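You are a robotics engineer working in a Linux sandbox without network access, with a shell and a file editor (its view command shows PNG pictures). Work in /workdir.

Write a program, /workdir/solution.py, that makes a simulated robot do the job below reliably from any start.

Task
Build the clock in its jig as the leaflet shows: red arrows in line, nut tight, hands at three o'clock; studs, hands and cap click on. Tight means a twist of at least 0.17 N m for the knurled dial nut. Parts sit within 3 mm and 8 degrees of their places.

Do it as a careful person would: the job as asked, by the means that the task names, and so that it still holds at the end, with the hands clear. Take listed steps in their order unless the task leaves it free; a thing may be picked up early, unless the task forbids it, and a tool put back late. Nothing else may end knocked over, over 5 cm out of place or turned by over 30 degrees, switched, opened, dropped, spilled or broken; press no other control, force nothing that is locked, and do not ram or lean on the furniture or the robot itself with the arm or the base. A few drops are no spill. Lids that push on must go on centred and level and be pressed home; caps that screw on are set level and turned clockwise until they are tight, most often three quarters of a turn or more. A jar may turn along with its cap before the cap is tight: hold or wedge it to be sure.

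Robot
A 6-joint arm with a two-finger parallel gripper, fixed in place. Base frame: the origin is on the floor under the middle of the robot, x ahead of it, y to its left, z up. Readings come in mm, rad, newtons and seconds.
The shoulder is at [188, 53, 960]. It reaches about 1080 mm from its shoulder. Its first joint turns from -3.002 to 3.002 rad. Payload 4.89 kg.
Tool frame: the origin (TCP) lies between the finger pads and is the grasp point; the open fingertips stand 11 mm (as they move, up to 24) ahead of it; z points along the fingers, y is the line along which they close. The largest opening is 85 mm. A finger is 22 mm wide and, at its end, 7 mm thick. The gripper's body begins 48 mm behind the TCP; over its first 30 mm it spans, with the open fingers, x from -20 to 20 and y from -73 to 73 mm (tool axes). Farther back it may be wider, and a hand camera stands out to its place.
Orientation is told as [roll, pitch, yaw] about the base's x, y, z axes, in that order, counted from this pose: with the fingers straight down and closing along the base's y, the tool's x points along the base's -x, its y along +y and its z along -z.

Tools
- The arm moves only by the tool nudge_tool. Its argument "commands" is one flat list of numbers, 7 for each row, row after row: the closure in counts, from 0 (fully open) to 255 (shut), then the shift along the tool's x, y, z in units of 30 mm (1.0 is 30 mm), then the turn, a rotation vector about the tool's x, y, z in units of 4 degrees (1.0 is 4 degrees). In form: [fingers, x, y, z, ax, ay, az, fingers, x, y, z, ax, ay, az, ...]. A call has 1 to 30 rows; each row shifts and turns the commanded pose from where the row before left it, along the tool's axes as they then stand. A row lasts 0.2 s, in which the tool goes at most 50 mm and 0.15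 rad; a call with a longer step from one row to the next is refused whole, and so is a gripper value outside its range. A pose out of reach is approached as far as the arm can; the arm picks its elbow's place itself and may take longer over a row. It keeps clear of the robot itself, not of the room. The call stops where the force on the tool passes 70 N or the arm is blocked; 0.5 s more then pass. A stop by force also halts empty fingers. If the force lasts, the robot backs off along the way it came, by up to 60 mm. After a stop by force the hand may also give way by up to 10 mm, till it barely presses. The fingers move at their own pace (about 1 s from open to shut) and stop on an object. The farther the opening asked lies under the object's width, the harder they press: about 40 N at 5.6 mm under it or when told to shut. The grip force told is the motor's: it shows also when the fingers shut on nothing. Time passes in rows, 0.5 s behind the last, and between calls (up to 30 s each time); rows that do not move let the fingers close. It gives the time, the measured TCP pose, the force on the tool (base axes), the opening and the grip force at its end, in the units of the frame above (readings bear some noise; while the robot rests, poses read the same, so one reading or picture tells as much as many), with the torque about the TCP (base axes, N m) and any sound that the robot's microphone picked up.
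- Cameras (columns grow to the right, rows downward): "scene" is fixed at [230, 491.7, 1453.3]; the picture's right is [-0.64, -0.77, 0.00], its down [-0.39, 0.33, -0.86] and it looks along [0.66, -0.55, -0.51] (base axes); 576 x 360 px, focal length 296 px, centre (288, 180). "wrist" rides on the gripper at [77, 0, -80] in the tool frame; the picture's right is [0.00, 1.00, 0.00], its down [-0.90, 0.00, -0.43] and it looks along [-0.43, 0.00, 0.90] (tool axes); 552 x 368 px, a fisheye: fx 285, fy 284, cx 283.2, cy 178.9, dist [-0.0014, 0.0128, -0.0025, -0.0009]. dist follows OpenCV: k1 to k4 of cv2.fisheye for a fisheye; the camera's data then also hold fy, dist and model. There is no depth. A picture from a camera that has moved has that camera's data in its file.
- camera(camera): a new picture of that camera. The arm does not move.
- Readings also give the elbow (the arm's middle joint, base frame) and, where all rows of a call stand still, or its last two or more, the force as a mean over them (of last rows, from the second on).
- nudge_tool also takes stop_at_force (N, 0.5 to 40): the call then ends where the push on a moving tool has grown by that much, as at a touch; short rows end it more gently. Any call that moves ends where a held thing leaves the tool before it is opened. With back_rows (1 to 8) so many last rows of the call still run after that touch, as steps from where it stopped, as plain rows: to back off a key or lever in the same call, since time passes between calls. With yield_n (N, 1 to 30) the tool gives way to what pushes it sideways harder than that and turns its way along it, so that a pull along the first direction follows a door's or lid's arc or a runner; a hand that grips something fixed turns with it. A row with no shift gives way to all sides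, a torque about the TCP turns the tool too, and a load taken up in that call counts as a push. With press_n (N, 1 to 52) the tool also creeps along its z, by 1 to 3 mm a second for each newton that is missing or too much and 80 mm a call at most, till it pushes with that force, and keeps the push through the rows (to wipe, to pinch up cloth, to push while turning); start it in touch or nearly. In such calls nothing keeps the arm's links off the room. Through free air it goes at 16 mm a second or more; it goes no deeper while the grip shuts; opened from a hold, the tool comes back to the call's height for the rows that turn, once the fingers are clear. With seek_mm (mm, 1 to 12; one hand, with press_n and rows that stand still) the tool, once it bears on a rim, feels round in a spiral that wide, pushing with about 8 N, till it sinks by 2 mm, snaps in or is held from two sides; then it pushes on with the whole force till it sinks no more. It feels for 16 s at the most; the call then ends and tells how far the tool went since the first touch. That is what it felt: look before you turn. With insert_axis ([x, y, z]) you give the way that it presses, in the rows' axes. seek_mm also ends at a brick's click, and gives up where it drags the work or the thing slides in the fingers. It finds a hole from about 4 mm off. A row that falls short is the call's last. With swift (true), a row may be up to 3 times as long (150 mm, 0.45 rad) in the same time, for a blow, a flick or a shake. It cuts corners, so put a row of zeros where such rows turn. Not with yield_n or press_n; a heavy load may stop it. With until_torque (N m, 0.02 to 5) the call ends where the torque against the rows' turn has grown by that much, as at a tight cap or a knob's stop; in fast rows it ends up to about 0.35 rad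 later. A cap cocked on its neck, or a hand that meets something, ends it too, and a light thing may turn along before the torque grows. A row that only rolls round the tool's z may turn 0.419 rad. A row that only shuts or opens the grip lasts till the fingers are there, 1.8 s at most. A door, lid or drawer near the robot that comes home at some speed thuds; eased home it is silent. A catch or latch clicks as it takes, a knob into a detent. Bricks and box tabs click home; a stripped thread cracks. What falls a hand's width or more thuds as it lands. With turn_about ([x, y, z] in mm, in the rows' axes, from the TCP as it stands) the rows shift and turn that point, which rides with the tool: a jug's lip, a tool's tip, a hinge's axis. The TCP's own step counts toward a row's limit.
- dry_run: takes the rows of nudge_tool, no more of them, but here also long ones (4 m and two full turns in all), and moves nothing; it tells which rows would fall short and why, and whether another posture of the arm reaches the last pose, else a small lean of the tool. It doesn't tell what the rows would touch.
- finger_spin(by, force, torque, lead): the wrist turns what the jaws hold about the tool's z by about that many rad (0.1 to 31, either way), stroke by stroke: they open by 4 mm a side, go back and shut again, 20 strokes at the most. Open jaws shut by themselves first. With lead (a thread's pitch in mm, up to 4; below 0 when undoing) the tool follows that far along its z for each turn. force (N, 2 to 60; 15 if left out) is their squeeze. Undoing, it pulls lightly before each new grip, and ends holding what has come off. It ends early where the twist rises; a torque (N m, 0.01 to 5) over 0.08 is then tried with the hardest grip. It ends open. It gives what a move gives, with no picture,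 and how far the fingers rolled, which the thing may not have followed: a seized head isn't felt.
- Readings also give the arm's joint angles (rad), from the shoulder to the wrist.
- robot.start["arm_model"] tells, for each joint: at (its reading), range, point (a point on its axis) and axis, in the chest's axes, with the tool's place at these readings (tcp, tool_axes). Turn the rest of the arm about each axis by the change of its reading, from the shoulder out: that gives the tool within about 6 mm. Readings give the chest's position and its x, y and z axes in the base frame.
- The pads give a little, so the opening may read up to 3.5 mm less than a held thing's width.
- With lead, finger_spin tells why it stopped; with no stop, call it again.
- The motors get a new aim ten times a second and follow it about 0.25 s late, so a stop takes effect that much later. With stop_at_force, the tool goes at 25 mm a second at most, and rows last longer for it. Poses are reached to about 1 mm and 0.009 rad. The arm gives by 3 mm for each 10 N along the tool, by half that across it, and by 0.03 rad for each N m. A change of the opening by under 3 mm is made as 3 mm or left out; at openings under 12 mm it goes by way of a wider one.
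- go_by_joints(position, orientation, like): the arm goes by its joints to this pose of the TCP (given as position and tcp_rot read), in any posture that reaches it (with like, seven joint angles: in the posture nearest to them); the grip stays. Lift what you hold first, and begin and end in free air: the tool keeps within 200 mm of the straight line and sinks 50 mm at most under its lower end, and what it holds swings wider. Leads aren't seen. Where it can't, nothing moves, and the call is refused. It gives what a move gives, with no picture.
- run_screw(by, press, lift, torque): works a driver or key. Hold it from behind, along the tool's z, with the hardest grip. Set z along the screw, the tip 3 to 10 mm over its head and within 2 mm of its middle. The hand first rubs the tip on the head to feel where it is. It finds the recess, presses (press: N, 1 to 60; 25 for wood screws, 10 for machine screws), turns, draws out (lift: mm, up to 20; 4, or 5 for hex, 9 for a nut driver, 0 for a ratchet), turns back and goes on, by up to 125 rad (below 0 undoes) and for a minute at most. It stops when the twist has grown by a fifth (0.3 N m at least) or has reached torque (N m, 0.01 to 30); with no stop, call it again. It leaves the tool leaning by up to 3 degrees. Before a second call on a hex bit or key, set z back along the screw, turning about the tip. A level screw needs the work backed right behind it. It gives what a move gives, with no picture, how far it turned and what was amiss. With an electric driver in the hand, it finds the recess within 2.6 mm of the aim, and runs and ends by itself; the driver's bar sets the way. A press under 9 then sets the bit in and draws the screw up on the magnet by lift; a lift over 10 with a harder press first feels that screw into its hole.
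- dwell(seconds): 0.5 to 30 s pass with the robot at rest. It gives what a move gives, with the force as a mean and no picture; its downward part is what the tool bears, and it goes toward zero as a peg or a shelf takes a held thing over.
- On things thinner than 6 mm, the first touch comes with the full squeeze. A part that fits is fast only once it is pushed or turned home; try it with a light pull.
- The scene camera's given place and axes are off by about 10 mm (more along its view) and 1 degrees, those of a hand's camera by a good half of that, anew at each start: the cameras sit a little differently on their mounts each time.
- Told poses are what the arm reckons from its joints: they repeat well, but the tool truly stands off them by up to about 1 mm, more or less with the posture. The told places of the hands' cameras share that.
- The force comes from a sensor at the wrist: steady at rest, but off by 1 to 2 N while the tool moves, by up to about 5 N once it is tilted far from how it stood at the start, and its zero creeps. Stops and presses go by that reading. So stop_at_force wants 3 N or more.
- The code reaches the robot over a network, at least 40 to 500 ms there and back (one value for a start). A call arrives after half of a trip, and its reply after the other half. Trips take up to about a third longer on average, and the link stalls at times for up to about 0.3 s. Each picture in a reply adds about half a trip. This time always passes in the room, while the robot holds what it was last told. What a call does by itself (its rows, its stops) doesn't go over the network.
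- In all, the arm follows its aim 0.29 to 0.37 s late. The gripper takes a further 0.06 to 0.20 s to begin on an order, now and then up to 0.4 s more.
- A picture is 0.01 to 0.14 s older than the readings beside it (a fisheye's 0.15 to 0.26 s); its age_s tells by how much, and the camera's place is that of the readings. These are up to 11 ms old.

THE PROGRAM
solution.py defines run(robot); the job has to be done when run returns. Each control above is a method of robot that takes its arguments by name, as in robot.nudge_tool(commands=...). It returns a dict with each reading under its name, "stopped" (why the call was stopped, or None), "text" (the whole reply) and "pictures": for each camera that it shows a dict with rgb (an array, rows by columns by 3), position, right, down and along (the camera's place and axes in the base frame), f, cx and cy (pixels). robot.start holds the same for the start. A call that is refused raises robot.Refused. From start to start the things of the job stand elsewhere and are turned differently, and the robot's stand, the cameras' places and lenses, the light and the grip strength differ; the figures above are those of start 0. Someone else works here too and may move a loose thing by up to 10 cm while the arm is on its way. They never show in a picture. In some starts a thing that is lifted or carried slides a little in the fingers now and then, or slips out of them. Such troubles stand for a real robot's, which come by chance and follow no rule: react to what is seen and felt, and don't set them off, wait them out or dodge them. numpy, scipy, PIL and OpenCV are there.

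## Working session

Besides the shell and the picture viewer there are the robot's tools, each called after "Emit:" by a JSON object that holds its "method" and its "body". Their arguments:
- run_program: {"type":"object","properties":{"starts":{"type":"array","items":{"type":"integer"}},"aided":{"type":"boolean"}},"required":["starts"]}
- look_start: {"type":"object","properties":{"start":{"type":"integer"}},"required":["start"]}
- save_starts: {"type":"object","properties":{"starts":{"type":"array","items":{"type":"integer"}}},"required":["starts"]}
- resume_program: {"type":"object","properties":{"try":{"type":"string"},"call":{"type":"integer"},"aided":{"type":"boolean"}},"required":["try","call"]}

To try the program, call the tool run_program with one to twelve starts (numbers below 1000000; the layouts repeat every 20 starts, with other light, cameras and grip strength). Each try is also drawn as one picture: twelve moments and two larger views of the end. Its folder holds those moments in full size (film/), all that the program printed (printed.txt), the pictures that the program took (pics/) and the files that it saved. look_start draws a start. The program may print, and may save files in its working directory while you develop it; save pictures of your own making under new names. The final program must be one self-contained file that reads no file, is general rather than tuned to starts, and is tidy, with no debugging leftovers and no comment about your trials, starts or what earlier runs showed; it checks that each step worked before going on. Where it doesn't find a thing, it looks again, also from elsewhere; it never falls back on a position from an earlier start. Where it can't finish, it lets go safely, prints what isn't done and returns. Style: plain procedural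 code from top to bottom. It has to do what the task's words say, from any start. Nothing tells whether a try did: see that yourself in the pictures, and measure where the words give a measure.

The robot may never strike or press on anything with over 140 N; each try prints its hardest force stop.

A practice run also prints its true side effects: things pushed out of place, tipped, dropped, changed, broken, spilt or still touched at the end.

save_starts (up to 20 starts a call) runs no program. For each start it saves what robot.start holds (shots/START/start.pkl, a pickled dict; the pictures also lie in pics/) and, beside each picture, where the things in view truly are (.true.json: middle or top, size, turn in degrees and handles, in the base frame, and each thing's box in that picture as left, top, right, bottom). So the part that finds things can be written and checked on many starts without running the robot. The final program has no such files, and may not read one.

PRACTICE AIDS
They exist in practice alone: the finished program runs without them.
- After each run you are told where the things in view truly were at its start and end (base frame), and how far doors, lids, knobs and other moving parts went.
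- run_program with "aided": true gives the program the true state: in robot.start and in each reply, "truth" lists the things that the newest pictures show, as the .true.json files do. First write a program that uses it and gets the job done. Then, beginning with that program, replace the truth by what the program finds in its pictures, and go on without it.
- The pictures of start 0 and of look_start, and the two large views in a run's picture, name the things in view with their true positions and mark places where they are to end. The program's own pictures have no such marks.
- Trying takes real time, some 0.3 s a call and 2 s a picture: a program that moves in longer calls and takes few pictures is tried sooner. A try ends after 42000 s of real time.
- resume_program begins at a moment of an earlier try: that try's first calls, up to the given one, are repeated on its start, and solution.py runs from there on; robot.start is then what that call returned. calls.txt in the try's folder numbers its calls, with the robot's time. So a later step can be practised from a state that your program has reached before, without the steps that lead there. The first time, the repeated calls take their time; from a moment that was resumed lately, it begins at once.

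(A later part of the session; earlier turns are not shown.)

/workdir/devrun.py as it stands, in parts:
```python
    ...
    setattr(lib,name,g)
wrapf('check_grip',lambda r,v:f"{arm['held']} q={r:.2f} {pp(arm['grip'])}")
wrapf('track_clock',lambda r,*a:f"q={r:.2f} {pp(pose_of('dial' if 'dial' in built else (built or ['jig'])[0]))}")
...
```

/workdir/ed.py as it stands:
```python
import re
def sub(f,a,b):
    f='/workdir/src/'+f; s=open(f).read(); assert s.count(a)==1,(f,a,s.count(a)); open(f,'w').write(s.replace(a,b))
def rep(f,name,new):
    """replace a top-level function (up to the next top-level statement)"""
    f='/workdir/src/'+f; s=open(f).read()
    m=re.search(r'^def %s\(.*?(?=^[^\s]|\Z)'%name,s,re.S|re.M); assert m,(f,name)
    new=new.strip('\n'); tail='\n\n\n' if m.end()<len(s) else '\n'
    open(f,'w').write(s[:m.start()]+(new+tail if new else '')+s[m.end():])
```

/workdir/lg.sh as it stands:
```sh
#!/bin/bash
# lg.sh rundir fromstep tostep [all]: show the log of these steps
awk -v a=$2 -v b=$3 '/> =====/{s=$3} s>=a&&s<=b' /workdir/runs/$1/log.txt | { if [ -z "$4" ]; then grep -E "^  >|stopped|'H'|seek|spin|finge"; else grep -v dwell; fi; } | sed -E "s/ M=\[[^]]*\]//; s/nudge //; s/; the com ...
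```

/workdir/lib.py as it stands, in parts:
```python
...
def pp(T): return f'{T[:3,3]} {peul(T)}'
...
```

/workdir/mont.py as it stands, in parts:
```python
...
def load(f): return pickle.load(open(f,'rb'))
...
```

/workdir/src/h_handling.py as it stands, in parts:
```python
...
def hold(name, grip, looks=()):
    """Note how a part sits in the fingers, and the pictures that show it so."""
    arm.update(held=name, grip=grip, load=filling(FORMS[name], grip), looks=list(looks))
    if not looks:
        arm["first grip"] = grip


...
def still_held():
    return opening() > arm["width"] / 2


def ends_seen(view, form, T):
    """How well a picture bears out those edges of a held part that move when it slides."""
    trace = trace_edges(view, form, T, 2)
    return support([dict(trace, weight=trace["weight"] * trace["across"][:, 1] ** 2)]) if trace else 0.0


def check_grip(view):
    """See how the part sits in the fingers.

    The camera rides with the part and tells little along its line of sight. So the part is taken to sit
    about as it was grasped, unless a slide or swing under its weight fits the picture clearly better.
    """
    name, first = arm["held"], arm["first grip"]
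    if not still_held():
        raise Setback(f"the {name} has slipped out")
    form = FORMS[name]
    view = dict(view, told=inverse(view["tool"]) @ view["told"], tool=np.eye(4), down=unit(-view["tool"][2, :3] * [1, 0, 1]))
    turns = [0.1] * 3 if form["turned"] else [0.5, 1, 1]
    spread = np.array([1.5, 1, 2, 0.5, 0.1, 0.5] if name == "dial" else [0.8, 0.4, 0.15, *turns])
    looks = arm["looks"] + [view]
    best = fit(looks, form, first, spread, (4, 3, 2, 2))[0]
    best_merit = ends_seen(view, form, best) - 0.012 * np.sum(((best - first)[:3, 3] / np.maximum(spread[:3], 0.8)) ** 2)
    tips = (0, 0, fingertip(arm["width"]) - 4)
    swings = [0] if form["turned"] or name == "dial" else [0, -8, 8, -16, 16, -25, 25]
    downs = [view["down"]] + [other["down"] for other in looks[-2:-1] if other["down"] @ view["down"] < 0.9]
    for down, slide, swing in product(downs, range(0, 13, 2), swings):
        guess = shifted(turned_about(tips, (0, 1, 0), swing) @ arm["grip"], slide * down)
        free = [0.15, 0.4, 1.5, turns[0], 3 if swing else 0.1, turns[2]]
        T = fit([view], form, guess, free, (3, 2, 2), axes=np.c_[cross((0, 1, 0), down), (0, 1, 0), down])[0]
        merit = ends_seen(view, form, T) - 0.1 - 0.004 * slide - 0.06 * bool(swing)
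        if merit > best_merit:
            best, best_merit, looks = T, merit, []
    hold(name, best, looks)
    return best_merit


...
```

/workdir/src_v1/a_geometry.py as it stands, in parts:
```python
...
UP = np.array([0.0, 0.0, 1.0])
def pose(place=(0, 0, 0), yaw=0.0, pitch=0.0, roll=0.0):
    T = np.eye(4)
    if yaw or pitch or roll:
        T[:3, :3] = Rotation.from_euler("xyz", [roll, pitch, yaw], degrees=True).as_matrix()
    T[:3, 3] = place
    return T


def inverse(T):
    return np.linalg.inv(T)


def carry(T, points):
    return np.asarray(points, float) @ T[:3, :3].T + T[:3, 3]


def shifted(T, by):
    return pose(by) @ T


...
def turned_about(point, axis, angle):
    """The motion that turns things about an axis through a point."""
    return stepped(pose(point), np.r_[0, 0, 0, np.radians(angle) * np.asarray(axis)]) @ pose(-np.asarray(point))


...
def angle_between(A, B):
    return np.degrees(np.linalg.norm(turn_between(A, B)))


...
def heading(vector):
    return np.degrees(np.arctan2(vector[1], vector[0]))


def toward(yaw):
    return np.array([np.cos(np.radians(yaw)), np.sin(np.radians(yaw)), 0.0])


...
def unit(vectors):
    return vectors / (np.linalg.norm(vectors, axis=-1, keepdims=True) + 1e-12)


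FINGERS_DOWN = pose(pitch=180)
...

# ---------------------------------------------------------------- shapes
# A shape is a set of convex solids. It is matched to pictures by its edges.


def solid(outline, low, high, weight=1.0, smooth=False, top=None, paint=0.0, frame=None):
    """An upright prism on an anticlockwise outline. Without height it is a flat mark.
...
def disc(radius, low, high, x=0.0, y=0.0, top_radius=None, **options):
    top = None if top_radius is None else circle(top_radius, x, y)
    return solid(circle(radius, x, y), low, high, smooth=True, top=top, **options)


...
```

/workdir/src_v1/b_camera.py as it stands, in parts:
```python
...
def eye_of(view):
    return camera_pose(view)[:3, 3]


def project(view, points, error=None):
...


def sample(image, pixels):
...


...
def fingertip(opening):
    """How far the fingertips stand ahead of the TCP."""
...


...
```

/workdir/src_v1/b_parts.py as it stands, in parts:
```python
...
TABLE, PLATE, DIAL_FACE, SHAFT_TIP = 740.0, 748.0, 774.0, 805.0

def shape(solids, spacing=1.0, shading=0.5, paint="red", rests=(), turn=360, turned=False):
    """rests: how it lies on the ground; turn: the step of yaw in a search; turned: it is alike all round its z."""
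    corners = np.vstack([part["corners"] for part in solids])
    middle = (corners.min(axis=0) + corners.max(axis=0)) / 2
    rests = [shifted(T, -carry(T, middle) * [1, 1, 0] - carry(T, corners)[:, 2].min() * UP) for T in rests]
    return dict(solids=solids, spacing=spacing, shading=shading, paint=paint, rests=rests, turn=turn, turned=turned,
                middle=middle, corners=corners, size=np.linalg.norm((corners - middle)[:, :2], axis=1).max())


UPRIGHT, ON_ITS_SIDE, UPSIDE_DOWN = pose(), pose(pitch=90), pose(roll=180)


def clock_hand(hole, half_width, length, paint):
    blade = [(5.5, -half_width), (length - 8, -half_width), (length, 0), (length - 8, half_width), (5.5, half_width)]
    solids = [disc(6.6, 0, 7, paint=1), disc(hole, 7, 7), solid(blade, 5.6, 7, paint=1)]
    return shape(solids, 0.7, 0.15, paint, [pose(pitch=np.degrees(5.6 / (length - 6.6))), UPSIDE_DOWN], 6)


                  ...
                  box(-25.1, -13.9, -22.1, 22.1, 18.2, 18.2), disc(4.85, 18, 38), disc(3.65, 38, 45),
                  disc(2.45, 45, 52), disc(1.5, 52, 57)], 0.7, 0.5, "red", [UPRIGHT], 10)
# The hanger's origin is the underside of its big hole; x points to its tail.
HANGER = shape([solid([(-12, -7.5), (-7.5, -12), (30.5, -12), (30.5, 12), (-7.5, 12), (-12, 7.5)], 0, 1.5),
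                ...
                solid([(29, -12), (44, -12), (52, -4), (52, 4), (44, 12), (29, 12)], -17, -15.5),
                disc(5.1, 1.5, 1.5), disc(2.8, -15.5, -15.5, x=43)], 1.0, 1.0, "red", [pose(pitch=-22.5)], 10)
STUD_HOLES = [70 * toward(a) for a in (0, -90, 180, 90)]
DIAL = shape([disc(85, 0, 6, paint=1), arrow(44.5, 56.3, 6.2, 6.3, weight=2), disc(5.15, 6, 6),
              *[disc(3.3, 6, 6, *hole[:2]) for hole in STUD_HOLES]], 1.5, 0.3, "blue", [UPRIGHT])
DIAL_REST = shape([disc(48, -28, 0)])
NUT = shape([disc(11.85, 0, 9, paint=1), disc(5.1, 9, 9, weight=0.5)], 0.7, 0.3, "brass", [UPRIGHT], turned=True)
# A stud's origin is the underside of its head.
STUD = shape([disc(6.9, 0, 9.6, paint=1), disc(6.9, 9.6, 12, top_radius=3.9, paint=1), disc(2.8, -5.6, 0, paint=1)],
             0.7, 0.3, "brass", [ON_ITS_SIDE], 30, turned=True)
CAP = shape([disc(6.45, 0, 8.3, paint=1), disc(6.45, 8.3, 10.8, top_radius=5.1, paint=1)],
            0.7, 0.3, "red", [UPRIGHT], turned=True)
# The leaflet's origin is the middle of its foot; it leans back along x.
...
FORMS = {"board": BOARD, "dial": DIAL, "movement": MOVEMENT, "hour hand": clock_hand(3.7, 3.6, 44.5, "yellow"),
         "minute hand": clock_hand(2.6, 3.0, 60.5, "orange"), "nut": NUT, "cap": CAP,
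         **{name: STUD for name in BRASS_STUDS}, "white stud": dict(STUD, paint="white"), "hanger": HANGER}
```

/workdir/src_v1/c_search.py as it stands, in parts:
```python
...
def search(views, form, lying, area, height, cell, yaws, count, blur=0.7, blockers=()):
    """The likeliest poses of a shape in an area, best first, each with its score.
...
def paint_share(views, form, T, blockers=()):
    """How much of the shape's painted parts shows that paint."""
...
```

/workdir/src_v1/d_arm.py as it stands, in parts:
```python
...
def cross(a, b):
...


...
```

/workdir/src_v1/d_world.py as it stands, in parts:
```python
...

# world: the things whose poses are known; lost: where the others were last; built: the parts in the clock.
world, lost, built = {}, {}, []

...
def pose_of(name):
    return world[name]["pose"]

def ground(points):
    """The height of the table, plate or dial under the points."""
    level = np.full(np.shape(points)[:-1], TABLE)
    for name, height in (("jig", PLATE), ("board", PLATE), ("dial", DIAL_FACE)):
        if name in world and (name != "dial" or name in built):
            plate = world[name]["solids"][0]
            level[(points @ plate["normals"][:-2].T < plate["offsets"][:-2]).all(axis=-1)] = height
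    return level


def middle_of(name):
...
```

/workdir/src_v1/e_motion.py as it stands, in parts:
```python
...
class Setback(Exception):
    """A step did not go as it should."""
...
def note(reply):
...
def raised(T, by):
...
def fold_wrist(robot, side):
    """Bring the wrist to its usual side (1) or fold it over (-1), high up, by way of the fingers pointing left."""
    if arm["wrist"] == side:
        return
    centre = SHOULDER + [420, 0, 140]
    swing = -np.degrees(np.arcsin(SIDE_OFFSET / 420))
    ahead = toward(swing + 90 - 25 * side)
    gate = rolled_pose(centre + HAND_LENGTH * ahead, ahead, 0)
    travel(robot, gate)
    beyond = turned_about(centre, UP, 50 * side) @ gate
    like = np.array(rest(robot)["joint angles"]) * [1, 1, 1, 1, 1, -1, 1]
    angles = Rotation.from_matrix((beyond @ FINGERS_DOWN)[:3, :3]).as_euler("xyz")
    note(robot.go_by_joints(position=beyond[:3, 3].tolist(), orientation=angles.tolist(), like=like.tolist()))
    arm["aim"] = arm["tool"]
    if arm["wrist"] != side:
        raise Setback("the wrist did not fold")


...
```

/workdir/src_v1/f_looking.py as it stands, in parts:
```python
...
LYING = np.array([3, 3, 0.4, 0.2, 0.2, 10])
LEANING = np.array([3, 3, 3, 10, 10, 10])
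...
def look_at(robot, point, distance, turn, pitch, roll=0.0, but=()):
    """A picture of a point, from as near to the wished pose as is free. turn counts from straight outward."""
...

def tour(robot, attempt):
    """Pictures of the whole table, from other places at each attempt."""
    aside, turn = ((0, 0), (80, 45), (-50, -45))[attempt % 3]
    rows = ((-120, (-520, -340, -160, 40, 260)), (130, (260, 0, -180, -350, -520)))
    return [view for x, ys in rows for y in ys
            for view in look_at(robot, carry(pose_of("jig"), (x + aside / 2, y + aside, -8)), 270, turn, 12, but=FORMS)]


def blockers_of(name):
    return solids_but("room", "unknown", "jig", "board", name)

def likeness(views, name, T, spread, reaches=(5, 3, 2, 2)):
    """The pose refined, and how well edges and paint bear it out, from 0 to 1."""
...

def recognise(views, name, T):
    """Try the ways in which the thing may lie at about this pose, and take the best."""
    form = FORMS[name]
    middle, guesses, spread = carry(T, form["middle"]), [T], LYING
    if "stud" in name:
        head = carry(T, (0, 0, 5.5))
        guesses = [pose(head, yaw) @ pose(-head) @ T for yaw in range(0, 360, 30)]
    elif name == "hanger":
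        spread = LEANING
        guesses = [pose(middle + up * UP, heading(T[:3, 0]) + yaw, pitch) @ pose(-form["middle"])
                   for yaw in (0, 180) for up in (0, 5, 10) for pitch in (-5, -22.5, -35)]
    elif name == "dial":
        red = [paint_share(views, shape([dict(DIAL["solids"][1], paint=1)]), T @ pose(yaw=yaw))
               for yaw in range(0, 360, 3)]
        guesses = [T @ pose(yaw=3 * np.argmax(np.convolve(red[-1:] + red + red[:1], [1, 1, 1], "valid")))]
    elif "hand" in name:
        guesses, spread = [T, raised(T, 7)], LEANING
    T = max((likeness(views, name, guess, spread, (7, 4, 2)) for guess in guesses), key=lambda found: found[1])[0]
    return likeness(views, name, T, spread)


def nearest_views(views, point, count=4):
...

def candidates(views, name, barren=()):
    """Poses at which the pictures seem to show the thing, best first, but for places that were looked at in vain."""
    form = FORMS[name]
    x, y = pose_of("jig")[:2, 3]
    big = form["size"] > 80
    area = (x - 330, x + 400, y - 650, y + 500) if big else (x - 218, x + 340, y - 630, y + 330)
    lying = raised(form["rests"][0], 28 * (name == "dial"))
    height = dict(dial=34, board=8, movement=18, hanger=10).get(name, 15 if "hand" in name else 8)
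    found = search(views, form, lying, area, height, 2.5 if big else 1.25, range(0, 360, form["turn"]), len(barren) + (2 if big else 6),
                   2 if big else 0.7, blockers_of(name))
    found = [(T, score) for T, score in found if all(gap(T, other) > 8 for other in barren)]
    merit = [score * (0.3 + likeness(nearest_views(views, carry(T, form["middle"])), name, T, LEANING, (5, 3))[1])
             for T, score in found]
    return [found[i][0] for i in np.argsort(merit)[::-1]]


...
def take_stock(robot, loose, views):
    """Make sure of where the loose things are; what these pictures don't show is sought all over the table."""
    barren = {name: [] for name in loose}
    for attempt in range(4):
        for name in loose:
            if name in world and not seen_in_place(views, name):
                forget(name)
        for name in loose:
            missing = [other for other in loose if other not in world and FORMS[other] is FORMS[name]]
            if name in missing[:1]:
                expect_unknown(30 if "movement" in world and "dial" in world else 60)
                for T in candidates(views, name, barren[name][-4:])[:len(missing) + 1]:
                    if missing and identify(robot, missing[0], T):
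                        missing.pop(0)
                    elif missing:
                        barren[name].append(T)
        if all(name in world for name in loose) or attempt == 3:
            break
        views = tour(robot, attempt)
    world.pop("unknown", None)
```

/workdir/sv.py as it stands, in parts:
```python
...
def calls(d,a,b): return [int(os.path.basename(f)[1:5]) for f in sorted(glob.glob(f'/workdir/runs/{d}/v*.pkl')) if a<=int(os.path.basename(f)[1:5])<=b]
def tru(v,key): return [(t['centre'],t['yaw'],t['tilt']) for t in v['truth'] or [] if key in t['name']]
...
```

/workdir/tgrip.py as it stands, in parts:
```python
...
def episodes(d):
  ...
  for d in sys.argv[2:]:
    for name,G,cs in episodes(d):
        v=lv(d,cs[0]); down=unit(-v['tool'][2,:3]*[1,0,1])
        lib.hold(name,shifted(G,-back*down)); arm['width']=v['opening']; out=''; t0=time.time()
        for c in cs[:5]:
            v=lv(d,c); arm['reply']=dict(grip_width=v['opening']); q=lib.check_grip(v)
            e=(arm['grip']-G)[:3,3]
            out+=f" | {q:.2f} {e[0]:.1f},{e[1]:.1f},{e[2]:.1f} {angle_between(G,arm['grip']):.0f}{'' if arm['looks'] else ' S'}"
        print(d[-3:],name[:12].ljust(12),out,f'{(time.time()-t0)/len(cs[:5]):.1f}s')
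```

View /workdir/v/a.png

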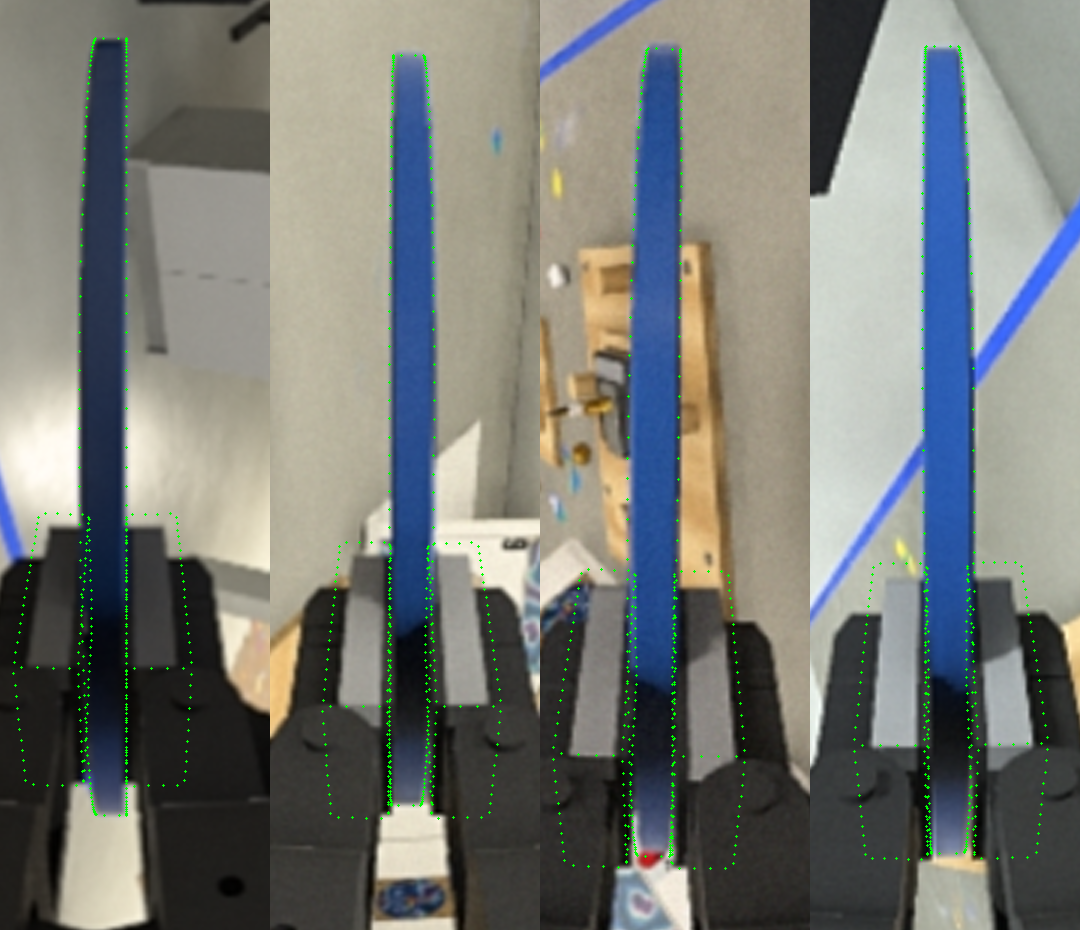

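```bash
cd /workdir && python3 - <<'E'
from ed import *
rep('h_handling.py','check_grip','''
def dial_in_hand(view):
    """The held dial shows edge-on, as a strip. The strip's two ends tell where its middle is."""
    eye, middle = eye_of(view), carry(arm["grip"], DIAL["middle"])
    angles = np.radians(np.arange(-66, 16, 0.1))
    lines = np.array([np.c_[eye[0] + 160 * np.sin(angles), y + 0 * angles, eye[2] + 160 * np.cos(angles)] for y in (-1, 0, 1)])
    colours = sample(view["smooth"], project(view, lines)).mean(axis=0)
    step = np.linalg.norm(np.roll(colours, 2, 0) - np.roll(colours, -2, 0), axis=1) / (np.linalg.norm(colours, axis=1) + 30)
    edge = step / (step + 0.1)
    shifts = np.array(list(product(np.arange(-4, 4.1, 0.2), [0], np.arange(-4, 14.1, 0.2))))
    x, _, z = (middle + shifts - eye).T
    merit = -0.02 * shifts[:, 0] ** 2 - 0.01 * abs(shifts[:, 2])
    for side in (1, -1):
        within = np.max([np.roll(edge, side * k) for k in range(7, 40)], axis=0)
        merit += np.interp(np.arctan2(x, z) + side * np.arcsin(85 / np.hypot(x, z)), angles, edge - 0.7 * within)
    if arm["looks"] and merit.max() < merit[np.linalg.norm(shifts, axis=1) < 0.9].max() + 0.2:
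        return arm["grip"]
    return shifted(arm["grip"], shifts[merit.argmax()])


def check_grip(view):
    """See how the part sits in the fingers.

    The camera rides with the part and tells little along its line of sight. So the part is taken to sit
    about as it was grasped, unless a slide or swing under its weight fits the picture clearly better.
    """
    name, first = arm["held"], arm["first grip"]
    if not still_held():
        raise Setback(f"the {name} has slipped out")
    form = FORMS[name]
    view = dict(view, told=inverse(view["tool"]) @ view["told"], tool=np.eye(4), down=unit(-view["tool"][2, :3] * [1, 0, 1]))
    looks = arm["looks"] + [view]
    if name == "dial":
        return hold(name, dial_in_hand(view), looks)
    turns = [0.1] * 3 if form["turned"] else [0.5, 1, 1]
    best = fit(looks, form, first, [0.8, 0.4, 0.15, *turns], (4, 3, 2, 2))[0]
    best_merit = ends_seen(view, form, best) - 0.02 * gap(best, first) ** 2
    tips = (0, 0, fingertip(arm["width"]) - 4)
    swings = [0] if form["turned"] else [0, -8, 8, -16, 16, -25, 25]
    downs = [view["down"]] + [other["down"] for other in looks[-2:-1] if other["down"] @ view["down"] < 0.9]
    for down, slide, swing in product(downs, range(0, 13, 2), swings):
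        guess = shifted(turned_about(tips, (0, 1, 0), swing) @ arm["grip"], slide * down)
        free = [0.15, 0.4, 1.5, turns[0], 3 if swing else 0.1, turns[2]]
        T = fit([view], form, guess, free, (3, 2, 2), axes=np.c_[cross((0, 1, 0), down), (0, 1, 0), down])[0]
        merit = ends_seen(view, form, T) - 0.12 - 0.004 * slide - 0.06 * bool(swing)
        if merit > best_merit and ((T - first)[:3, 3] @ down > 2.2 or angle_between(T, first) > 4):
            best, best_merit, looks = T, merit, []
    hold(name, best, looks)
''')
s=open('tgrip.py').read().replace("q=lib.check_grip(v)","q=lib.check_grip(v) or 0").replace('| {q:.2f} ','| ').replace("for name,G,cs in episodes(d):","for name,G,cs in episodes(d):\n        if os.environ.get('ONLY','') not in name: continue")
open('tgrip.py','w').write(s)
s=open('devrun.py').read().replace("q={r:.2f} {pp(arm['grip'])}","q={len(arm['looks'])} {pp(arm['grip'])}")
open('devrun.py','w').write(s)
E
ONLY=dial python3 tgrip.py 0 025_start100 025_start102 025_start105 025_start114 023_start110; ONLY=dial python3 tgrip.py 6 025_start102 025_start105 025_start114;  python3 tgrip.py 0 025_start100 025_start102 025_start105 025_start114 | grep " S"; echo slid; python3 tgrip.py 5 025_start100 025_start102 025_start114 | grep -v dial | cut -c1-100
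```

```text
100 dial          | 0.4,0.0,5.2 0 | 0.4,0.0,5.2 0 | 0.4,0.0,5.2 0 | 0.4,0.0,5.2 0 | 0.4,0.0,5.2 0 0.0s
102 dial          | -0.6,0.0,2.2 0 | -0.6,0.0,2.2 0 | -0.6,0.0,2.2 0 | -0.6,0.0,2.2 0 | -0.6,0.0,2.2 0 0.0s
105 dial          | -0.6,0.0,-1.4 0 | -0.6,0.0,-1.4 0 | -0.6,0.0,-1.4 0 | -0.6,0.0,-1.4 0 0.0s
114 dial          | -0.2,0.0,0.0 0 | -0.2,0.0,0.0 0 | -0.2,0.0,0.0 0 | -0.2,0.0,0.0 0 | -0.2,0.0,0.0 0 0.0s
110 dial          | 0.0,0.0,5.8 0 | 0.0,0.0,5.8 0 | 0.0,0.0,5.8 0 | 0.0,0.0,5.8 0 | 0.0,0.0,5.8 0 0.0s
102 dial          | -0.5,0.0,2.2 0 | -0.5,0.0,2.2 0 | -0.5,0.0,2.2 0 | -0.5,0.0,2.2 0 | -0.5,0.0,2.2 0 0.0s
105 dial          | -0.7,0.0,-1.4 0 | -0.7,0.0,-1.4 0 | -0.7,0.0,-1.4 0 | -0.7,0.0,-1.4 0 0.0s
114 dial          | -0.2,0.0,0.0 0 | -0.2,0.0,0.0 0 | -0.2,0.0,0.0 0 | -0.2,0.0,0.0 0 | -0.2,0.0,0.0 0 0.0s
slid
100 movement      | -0.3,0.1,0.5 0 S | -0.4,0.1,0.7 1 | -0.5,0.1,0.8 1 | -0.5,0.1,0.9 1 | -0.6,0.1,1
100 hanger        | 3.6,-0.4,-4.5 1 | 3.0,-0.3,-1.5 3 S | 2.8,-0.3,-1.5 3 | 2.8,-0.3,-1.5 3 | 2.7,-0
100 nut           | -0.0,0.0,1.8 0 S | -0.2,0.2,1.8 0 | -0.2,0.2,1.8 0 | -0.2,0.2,1.8 0 | -0.2,0.2,1
100 white stud    | -0.0,-0.1,-0.2 0 S | 0.4,-0.2,-0.1 0 | 0.3,0.3,-0.2 0 | 0.3,0.2,-0.2 0 0.1s
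100 brass stud A  | 0.0,0.3,0.0 0 S | 0.2,0.4,0.0 0 | 0.2,0.5,0.0 0 | 0.2,0.5,0.0 0 0.1s
100 brass stud B  | 0.1,0.2,0.4 0 S | 0.2,0.5,0.4 0 | 0.2,0.6,0.4 0 | 0.2,0.6,0.4 0 0.1s
100 brass stud C  | -0.2,0.2,-0.7 0 S | -0.2,0.3,-0.7 0 | -0.2,0.2,-0.7 0 | -0.2,0.3,-0.7 0 | -0.2,0
100 hour hand     | 0.0,0.0,0.0 0 S | 0.3,0.3,0.0 0 | 0.2,0.3,0.0 0 | 0.2,0.4,0.0 0 | 0.3,0.4,0.0 0 
100 minute hand   | -0.0,0.2,0.1 1 S | -0.1,0.2,0.1 1 | -0.1,0.2,0.1 1 | -0.1,0.2,0.1 1 | -0.1,0.2,0
100 cap           | -0.0,0.4,-0.0 0 S | -0.0,0.5,0.0 0 | 0.0,0.5,0.0 0 | 0.1,0.5,0.0 0 | 0.1,0.5,0.0
102 movement      | 0.0,0.4,-0.5 0 S | 0.1,0.4,-0.5 1 | 0.5,0.4,-0.5 1 | 0.7,0.4,-0.5 1 1.6s
102 hanger        | 0.7,0.5,-1.5 1 S | 1.0,0.5,-1.5 1 | 0.5,0.6,-1.5 2 | 0.5,0.6,-1.5 2 | 0.5,0.6,-1
102 nut           | -0.0,0.2,-1.2 0 S | -0.3,0.3,-1.2 0 | -0.3,0.3,-1.2 0 | -0.3,0.3,-1.2 0 | -0.3,0
102 white stud    | -0.1,-0.0,-0.3 0 S | 0.2,-0.1,-0.3 0 | 0.1,-0.2,-0.3 0 | 0.2,-0.3,-0.3 0 | 0.3,-
102 brass stud A  | 0.1,0.3,0.2 0 S | 0.2,0.6,0.2 0 | 0.1,0.6,0.2 0 | 0.1,0.6,0.2 0 | 0.1,0.6,0.2 0 
102 brass stud B  | 0.2,0.6,0.7 0 S | -0.0,0.6,0.7 0 | -0.0,0.6,0.7 0 | -0.0,0.6,0.7 0 | -0.0,0.6,0.
102 brass stud C  | -0.0,0.3,-0.1 0 S | 0.1,0.3,-0.1 0 | -0.0,0.3,-0.1 0 | -0.0,0.4,-0.1 0 0.1s
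102 hour hand     | 0.0,0.0,-0.1 1 S | 0.2,0.0,-0.1 1 | 0.3,-0.0,-0.1 1 | 0.3,-0.0,-0.1 1 | 0.3,0.0,
102 minute hand   | -0.0,0.2,-0.1 0 S | -0.3,0.3,-0.1 0 | -0.3,0.4,-0.1 1 | -0.3,0.4,-0.1 1 0.7s
102 cap           | 0.0,0.2,1.0 0 S | 0.1,0.4,1.0 0 | 0.1,0.4,1.0 0 | 0.1,0.4,1.0 0 | 0.1,0.4,1.0 0 
114 hanger        | 1.2,-0.2,-2.1 3 S 1.0s
114 movement      | -0.3,0.2,-0.7 0 S | -0.7,0.2,-0.5 0 | -0.8,0.2,-0.3 0 | -1.0,0.2,-0.2 0 | -1.0,0
114 hanger        | 0.5,0.1,-1.1 0 S | 0.6,0.1,-1.1 1 | 0.6,0.1,-1.1 1 | 0.6,0.1,-1.1 1 1.0s
114 nut           | 0.0,0.1,0.7 0 S | -0.1,-0.0,0.7 0 | -0.2,-0.0,0.7 0 | -0.2,0.0,0.8 0 | -0.2,-0.0
114 white stud    | 0.1,0.0,0.6 0 S | 0.8,0.4,0.6 0 | 0.7,0.5,0.6 0 | 0.7,0.5,0.6 0 | 0.6,0.5,0.6 0 
114 brass stud A  | 0.2,0.0,0.7 0 S | 0.3,0.2,0.7 0 | 0.3,0.3,0.7 0 | 0.3,0.3,0.7 0 | 0.2,0.3,0.7 0 
114 brass stud B  | 0.4,-0.2,1.6 0 S | 0.4,-0.2,1.6 0 | 0.4,-0.2,1.6 0 | 0.4,-0.2,1.6 0 | 0.4,-0.2,1
114 brass stud C  | -0.3,-0.0,-1.0 0 S | -0.2,-0.2,-1.0 0 | -0.3,-0.2,-1.0 0 | -0.3,-0.2,-1.0 0 | -0
114 hour hand     | 0.0,0.1,-1.0 0 S | 0.2,0.2,-1.0 1 | 0.1,0.3,-1.0 1 | 0.2,0.4,-1.0 1 | 0.2,0.4,-1
114 minute hand   | 0.0,0.0,-1.2 0 S | -0.0,0.1,-1.2 0 | -0.0,0.1,-1.2 0 | -0.0,0.2,-1.2 0 0.8s
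114 cap           | -0.0,0.0,1.1 0 S | 0.1,0.2,1.1 0 | -0.0,0.3,1.2 0 | -0.0,0.4,1.2 0 | -0.0,0.4,1.
```

```bash
cd /workdir && python3 - <<'E'
from sv import *
for d in ('025_start100','025_start102','025_start105','025_start114'):
    last=None; out=''
    for c in calls(d,200,2000):
        v=load(glob.glob(f'runs/{d}/v{c:04d}*')[0]); f=glob.glob(f'runs/{d}/v{c:04d}*')[0]
        a=[t for t in tru(v,'poured')]; b=tru(v,'movement')
        if a and b and np.hypot(*(np.array(a[0][0])-b[0][0])[:2])<4 and a[0][0][2]<773:
            k=(f[-6:-4],a[0][1],b[0][1])
            if last is None or k[1:]!=last[1:]: out+=f' {k}'
            last=k
    print(d,out)
E
./lg.sh 025_start100 5 5 | cut -c1-250 | head -20; ls runs/025_start100 | grep -v pkl
```

```text
025_start100  ('03', -91.0, -90.0) ('05', -94.0, -89.0) ('10', -95.0, -90.0)
025_start102  ('03', -90.0, -90.0) ('05', -90.0, -89.0) ('06', -91.0, -90.0) ('08', -90.0, -89.0) ('16', -91.0, -90.0)
025_start105  ('03', -89.0, -90.0) ('05', -90.0, -89.0) ('06', -91.0, -90.0)
025_start114  ('03', -90.0, -90.0) ('04', -89.0, -90.0) ('05', -91.0, -89.0) ('06', -93.0, -91.0) ('10', -93.0, -90.0) ('14', -92.0, -90.0)
 > ===== 5 tighten_nut nut 452
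 > track_clock q=0.84 [710.41 -200.74 767.29] [0.1 0.2 -1.4]
 > descend left -0.1
#399 758.6 finge {'by': 6.28, 'force': 20, 'torque': 0.25, 'lead': 1.0} p=[710.9, -200.0, 799.6] F=[-0.43, -0.02, -0.7] w=37.6/0.1 ['fingers rolled: 6.283', 'strokes: 4']
#401 790.0 finge {'by': 6.28, 'force': 20, 'torque': 0.25, 'lead': 1.0} p=[710.6, -199.6, 800.3] F=[-0.99, 0.89, -0.28] w=37.6/0.1 ['fingers rolled: 6.283', 'strokes: 4']
#403 821.3 finge {'by': 6.28, 'force': 20, 'torque': 0.25, 'lead': 1.0} p=[710.5, -199.7, 800.0] F=[-0.21, 0.45, -0.41] w=37.6/0.0 ['fingers rolled: 6.283', 'strokes: 4']
#405 852.5 finge {'by': 6.28, 'force': 20, 'torque': 0.25, 'lead': 1.0} p=[710.7, -199.6, 800.1] F=[-0.74, 0.35, -0.59] w=37.6/0.1 ['fingers rolled: 6.283', 'strokes: 4']
#407 883.7 finge {'by': 6.28, 'force': 20, 'torque': 0.25, 'lead': 1.0} p=[710.3, -199.9, 799.8] F=[-0.09, 0.11, 0.03] w=37.6/0.0 ['fingers rolled: 6.283', 'strokes: 4']
#409 915.1 finge {'by': 6.28, 'force': 20, 'torque': 0.25, 'lead': 1.0} p=[710.1, -199.7, 800.6] F=[-0.7, -0.22, -0.98] w=37.6/0.1 ['fingers rolled: 6.283', 'strokes: 4']
#411 929.1 finge {'by': 6.28, 'force': 20, 'torque': 0.25, 'lead': 1.0} p=[709.7, -199.7, 800.6] F=[-0.19, 0.65, -0.5] w=37.2/0.0 ['fingers rolled: 0.14', 'strokes: 2', 'stopped: the twist at the wrist rose to the torque
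 > track_clock q=0.74 [710.6 -199.91 767.45] [0.1 0.1 -3.9]
 > look_at_seat nut q=0.40 moved [-0.87 0.34 0.59] 1.5 -> [709.92 -199.3 780.49] [1.4 -0.4 -0.]
 > look_at_seat nut q=0.38 moved [-0.61 0.96 -1.64] 0.8 -> [710.17 -198.68 778.26] [0.6 -0.6 -0.]
 > look_at_seat nut q=0.80 moved [-0.66 0. -2.61] 2.5 -> [710.13 -199.64 773.59] [-0.1 -2.5 0.]
 > look_at_seat nut q=0.40 moved [-0.91 0.28 -2.34] 1.4 -> [709.87 -199.36 780.85] [1.4 -0.1 -0.]
 > look_at_seat nut q=0.34 moved [-0.8 0.24 -4.47] 1.4 -> [709.98 -199.4 781.73] [1.1 0.9 0.]
 > look_at_seat nut q=0.05 moved [0.84 -0.62 1.7] 0.9 -> [711.62 -200.26 794.9] [-0.2 0.8 -0.]
 > look_at_seat nut q=0.81 moved [0.1 -0.01 -0.08] 0.9 -> [710.23 -199.65 773.51] [-0. -3.4 0.]
calls.txt
film
film.png
log.txt
pics
printed.txt
solution.py
```

```bash
cd /workdir && grep -h "commanded pose" runs/025_start102/log.txt | sed -E 's/.*(\[.the tool went|\[.stopped|\[.heard)/\1/' | sed -E 's/-?[0-9.]+/N/g' | sort | uniq -c | sort -rn | head; grep -n -A6 "#564" runs/025_start102/log.txt | cut -c1-250; ./lg.sh 025_start102 1 1 all | grep -A7 hover | cut -c1-330;  ./lg.sh 025_start102 14 19 | grep -E "'H'|left|seek" | cut -c1-150
```

```text
     23 ["stopped in row N: FORCE; the commanded pose now lies on the row's line, as far along as the tool got"]
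609:#564 1298.7 nudge {'press_n': 15, 'rows': 6} p=[560.7, -219.4, 810.5] F=[-2.44, 0.84, 13.43] M=[0.06, 0.02, 0.01] w=0.0/29.8 
610-#565 1300.8 nudge {'press_n': 30, 'rows': 6, 'H': 'snap'} p=[560.7, -219.2, 809.2] F=[-5.36, 2.35, 27.14] M=[0.13, 0.12, 0.01] w=0.0/29.9 ['heard: snap']
611-#566 1302.5 nudge {'rows': 4} p=[560.1, -218.7, 826.3] F=[-0.9, -0.4, -0.3] M=[0.07, -0.11, -0.01] w=0.0/20.9 
612-#567 1303.7 dwell  p=[560.2, -218.7, 826.3] F=[-0.93, -0.45, -0.4] M=[0.01, -0.1, -0.02] w=0.0/20.9 
613-#568 1306.7 nudge {'stop_at_force': 15, 'rows': 10} p=[560.3, -218.8, 876.2] F=[-0.1, 0.0, -0.3] M=[-0.01, -0.01, 0.0] w=0.0/21.0 
614-  > ===== 10 seat_part brass stud B 898
615-  > sits_right brass stud B False [ 684.66 -450.83  747.12] [-8.3 90.  29.6]
 > hover err [-0.01 0.48 0.43] 0.3 tool [0. -1.5 89.9]
#295 560.2 {saf: 5, 'rows': 14} p=[559.9, -148.0, 776.7] F=[0.3, -0.1, -0.2] w=56.1/38.8 ["stopped in row 14: FORCE"]
 > descend left 0.6
#296 561.9 {'rows': 2} p=[559.9, -148.0, 776.7] F=[-0.07, -0.21, -0.11] w=62.9/0.0 
#297 563.8 {'rows': 5} p=[559.7, -147.7, 821.5] F=[-0.7, -0.4, -0.9] w=62.9/0.1 
#298 565.4 {'rows': 2} p=[559.7, -147.8, 821.6] F=[-0.7, -0.44, -0.82] w=84.9/0.0 
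#299 568.1 {'rows': 9} p=[572.9, -136.0, 837.2] F=[-0.41, -0.25, -0.59] w=84.9/0.1 
#302 574.7 {'rows': 20} p=[563.4, -167.4, 837.2] F=[-0.63, -0.05, -0.54] w=84.9/0.1 
 > descend left 1.0
 > descend left 0.3
#677 1513.0 {'press_n': 15, 'rows': 6, 'H': 'snap'} p=[559.9, -148.8, 811.5] F=[-3.28, 1.68, 13.43] w=12.7/40.1 ['heard: snap']
 > descend left 0.8
 > descend left 0.9
#707 1568.2 {'press_n': 15, 'rows': 6, 'H': 'snap'} p=[559.3, -149.6, 818.5] F=[-3.33, 1.55, 12.32] w=12.7/40.3 ['heard: snap']
 > descend left -0.7
 > descend left 2.1
#741 1627.9 {'press_n': 30, 'rows': 6, 'H': 'snap'} p=[565.1, -149.7, 822.9] F=[-5.67, 3.58, 26.43] w=12.7/40.0 ['heard: snap']
```

```bash
cd /workdir && python3 - <<'E'
from ed import *
# ---- parts
sub('b_parts.py','''def shape(solids, spacing=1.0, shading=0.5, paint="red", rests=(), turn=360, turned=False):
    """rests: how it lies on the ground; turn: the step of yaw in a search; turned: it is alike all round its z."""''',
'''def shape(solids, spacing=1.0, shading=0.5, paint="red", rests=(), turn=30, turned=False):
    """rests: how it can lie, the usual way first; turn: the step of yaw in a search; turned: it is alike all round its z."""''')
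sub('b_parts.py','''UPRIGHT, ON_ITS_SIDE, UPSIDE_DOWN = pose(), pose(pitch=90), pose(roll=180)
''','''UPRIGHT, ON_ITS_SIDE, UPSIDE_DOWN = pose(), pose(pitch=90), pose(roll=180)
ON_EDGE = [pose(roll=90), pose(roll=-90)]
''')
sub('b_parts.py','''    solids = [disc(6.6, 0, 7, paint=1), disc(hole, 7, 7), solid(blade, 5.6, 7, paint=1)]
    return shape(solids, 0.7, 0.15, paint, [pose(pitch=np.degrees(5.6 / (length - 6.6))), UPSIDE_DOWN], 6)''',
'''    solids = [disc(6.6, 0, 7, paint=1), disc(hole, 7, 7), disc(hole, 0, 0, frame=UPSIDE_DOWN),
              solid(blade, 5.6, 7, paint=1)]
    return shape(solids, 0.7, 0.15, paint, [pose(pitch=np.degrees(5.6 / (length - 6.6))), UPSIDE_DOWN, *ON_EDGE], 6)''')
sub('b_parts.py','''0.7, 0.5, "red", [UPRIGHT], 10)''','''0.7, 0.5, "red",
                 [UPRIGHT, ON_ITS_SIDE, pose(pitch=-90), *ON_EDGE], 10)''')
sub('b_parts.py','''                disc(5.1, 1.5, 1.5), disc(2.8, -15.5, -15.5, x=43)], 1.0, 1.0, "red", [pose(pitch=-22.5)], 10)''',
'''                disc(5.1, 1.5, 1.5), disc(5.1, 0, 0, frame=UPSIDE_DOWN),
                disc(2.8, -15.5, -15.5, x=43), disc(2.8, 17, 17, x=43, frame=UPSIDE_DOWN)],
               1.0, 1.0, "red", [pose(pitch=-22.5), UPSIDE_DOWN, *ON_EDGE], 10)''')
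sub('b_parts.py','''0.3, "blue", [UPRIGHT])''','''0.3, "blue", [UPRIGHT], 360)''')
sub('b_parts.py','''disc(5.1, 9, 9, weight=0.5)], 0.7, 0.3, "brass", [UPRIGHT], turned=True)''','''disc(5.1, 9, 9, weight=0.5), disc(5.1, 0, 0, weight=0.5, frame=UPSIDE_DOWN)],
            0.7, 0.3, "brass", [UPRIGHT, ON_ITS_SIDE], turned=True)''')
sub('b_parts.py','''[ON_ITS_SIDE], 30, turned=True)''','''[ON_ITS_SIDE, UPSIDE_DOWN], turned=True)''')
sub('b_parts.py','''top_radius=5.1, paint=1)],
            0.7, 0.3, "red", [UPRIGHT], turned=True)''','''top_radius=5.1, paint=1),
             disc(1.6, 0, 0, frame=UPSIDE_DOWN)], 0.7, 0.3, "red", [UPRIGHT, ON_ITS_SIDE, UPSIDE_DOWN], turned=True)''')
# ---- world
sub('d_world.py','''# world: the things whose poses are known; lost: where the others were last; built: the parts in the clock.
world, lost, built = {}, {}, []''','''# world: the things whose poses are known; lost: where the others were last; built: the parts in the clock;
# handled: the parts that have been in the fingers, and so may have come to lie any way up.
world, lost, built, handled = {}, {}, [], set()''')
rep('d_world.py','ground','''
def ground(points):
    """The height of the table, or of the plate or dial on it, under the points."""
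    level = np.full(np.shape(points)[:-1], TABLE)
    for name in {"jig", "board", "dial rest", "dial"} & set(world):
        plate = world[name]["solids"][0]
        over = (points @ plate["normals"][:-2].T < plate["offsets"][:-2]).all(axis=-1)
        level[over] = np.maximum(level[over], plate["corners"][len(plate["corners"]) // 2:, 2].mean())
    return level
''')
# ---- motion
sub('e_motion.py','''    angles = Rotation.from_matrix((beyond @ FINGERS_DOWN)[:3, :3]).as_euler("xyz")
    note(robot.go_by_joints(position=beyond[:3, 3].tolist(), orientation=angles.tolist(), like=like.tolist()))''',
'''    note(robot.go_by_joints(position=beyond[:3, 3].tolist(), orientation=told_angles(beyond), like=like.tolist()))''')
sub('e_motion.py','''    ahead = toward(swing + 90 - 25 * side)
''','''    ahead = unit(toward(swing + 90 - 25 * side) - 0.05 * UP)
''')
sub('a_geometry.py','''

# ---------------------------------------------------------------- shapes''','''

def told_angles(T):
    """A tool pose's roll, pitch and yaw (rad), as the robot tells them."""
    return Rotation.from_matrix((T @ FINGERS_DOWN)[:3, :3]).as_euler("xyz").tolist()


# ---------------------------------------------------------------- shapes''')
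# ---- looking
rep('f_looking.py','tour','''
def tour(robot, attempt):
    """Pictures of the table; later attempts go farther afield and look from other sides."""
    aside, turn = ((0, 0), (60, 45), (-40, -45))[attempt % 3]
    rows = [(-120, (-520, -340, -160, 40, 260)), (130, (260, 0, -180, -350, -520))]
    if attempt:
        rows = [(-120, range(-540, 541, 180)), (110, range(540, -541, -180)), (320, range(-540, 541, 180))]
    return [view for x, ys in rows for y in ys
            for view in look_at(robot, carry(pose_of("jig"), (x + aside / 2, y + aside, -8)), 270, turn, 12, but=FORMS)]
''')
rep('f_looking.py','recognise','''
def ways_to_lie(name):
    """The rests in which a thing may be found, each with the turns that are worth trying."""
    form = FORMS[name]
    return [(rest, [0] if form["turned"] and abs(rest[2, 2]) > 0.9 else range(0, 360, form["turn"]))
            for rest in (form["rests"] if name in handled else form["rests"][:1])]


def recognise(views, name, T):
    """Try the ways in which the thing may lie at about this pose, and take the best."""
    form = FORMS[name]
    middle, guesses, spread = carry(T, form["middle"]), [T], LYING
    if "stud" in name:
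        head = carry(T, (0, 0, 5.5))
        guesses = [pose(head, yaw) @ pose(-head) @ T for yaw in range(0, 360, 30)]
    elif name == "hanger":
        spread = LEANING
        guesses = [pose(middle + up * UP, heading(T[:3, 0]) + yaw, pitch) @ pose(-form["middle"])
                   for yaw in (0, 180) for up in (0, 5, 10) for pitch in (-5, -22.5, -35)]
    elif name == "dial":
        red = [paint_share(views, shape([dict(DIAL["solids"][1], paint=1)]), T @ pose(yaw=yaw))
               for yaw in range(0, 360, 3)]
        guesses = [T @ pose(yaw=3 * np.argmax(np.convolve(red[-1:] + red + red[:1], [1, 1, 1], "valid")))]
    elif "hand" in name:
        guesses, spread = [T, raised(T, 7)], LEANING
    if name in handled and name != "dial":
        area = middle[0] - 70, middle[0] + 70, middle[1] - 70, middle[1] + 70
        guesses = [T] + [guess for rest, yaws in ways_to_lie(name)
                         for guess, _ in search(views, form, rest, area, showing_height(name, rest), 1.0, yaws, 2)]
        guesses += [pose(carry(guess, form["middle"]), 180) @ pose(-carry(guess, form["middle"])) @ guess for guess in guesses]
    found = [likeness(views, name, guess, spread, (7, 4, 2)) for guess in guesses]
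    if name in handled:
        found += [likeness(views, name, raised(guess, up), LEANING, (7, 5, 3, 2)) for guess in guesses for up in (0, 6)]
        found = [(guess, quality - 0.08 * (i >= len(guesses))) for i, (guess, quality) in enumerate(found)]
    best, quality = likeness(views, name, max(found, key=lambda pair: pair[1])[0], spread)
    # The nut looks alike either way up, so it is taken to lie the way nearest to that in which it was left.
    if name == "nut" and best[:3, 2] @ lost.get(name, UPRIGHT)[:3, 2] < 0:
        best = turned_over(best)
    return best, quality
''')
sub('f_looking.py','''def ways_to_lie(name):''','''def turned_over(nut):
    return nut @ pose((0, 0, 9)) @ UPSIDE_DOWN


def showing_height(name, rest):
    """The height over the ground at which a thing's outline shows best."""
    if name in handled:
        return 0.7 * carry(rest, FORMS[name]["solids"][0]["corners"])[:, 2].max()
    return dict(dial=34, board=8, movement=18, hanger=10).get(name, 15 if "hand" in name else 8)


def ways_to_lie(name):''')
rep('f_looking.py','candidates','''
def candidates(views, name, barren, far):
    """Poses at which the pictures seem to show the thing, best first, but for places that were looked at in vain."""
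    form = FORMS[name]
    x, y = pose_of("jig")[:2, 3]
    big = form["size"] > 80
    area = (x - 218, x + 340, y - 630, y + 330)
    if big or far:
        area = (x - (330 if big else 228), x + 460, y - 700, y + 660)
    found = []
    for rest, yaws in ways_to_lie(name):
        lying = raised(rest, 28 * (name == "dial" and "dial rest" not in world))
        found += search(views, form, lying, area, showing_height(name, rest), 2.5 if big else 1.25, yaws,
                        len(barren) + (2 if big else 6), 2 if big else 0.7, blockers_of(name))
    merit = [score * (0.3 + likeness(nearest_views(views, carry(T, form["middle"])), name, T, LEANING, (5, 3))[1])
             for T, score in found]
    chosen = []
    for T in (found[i][0] for i in np.argsort(merit)[::-1]):
        if all(np.linalg.norm(carry(T, form["middle"]) - carry(other, form["middle"])) > 10 for other in barren + chosen):
            chosen.append(T)
    return chosen
''')
sub('f_looking.py','''candidates(views, name, barren[name][-4:])''','''candidates(views, name, barren[name][-6:], attempt > 1 or name in handled)''')
E
grep -n "dial rest" src/*.py
```

```text
src/d_world.py:35:    for name in {"jig", "board", "dial rest", "dial"} & set(world):
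src/f_looking.py:181:        lying = raised(rest, 28 * (name == "dial" and "dial rest" not in world))
src/f_looking.py:199:            remember("dial rest", DIAL_REST, T)
```

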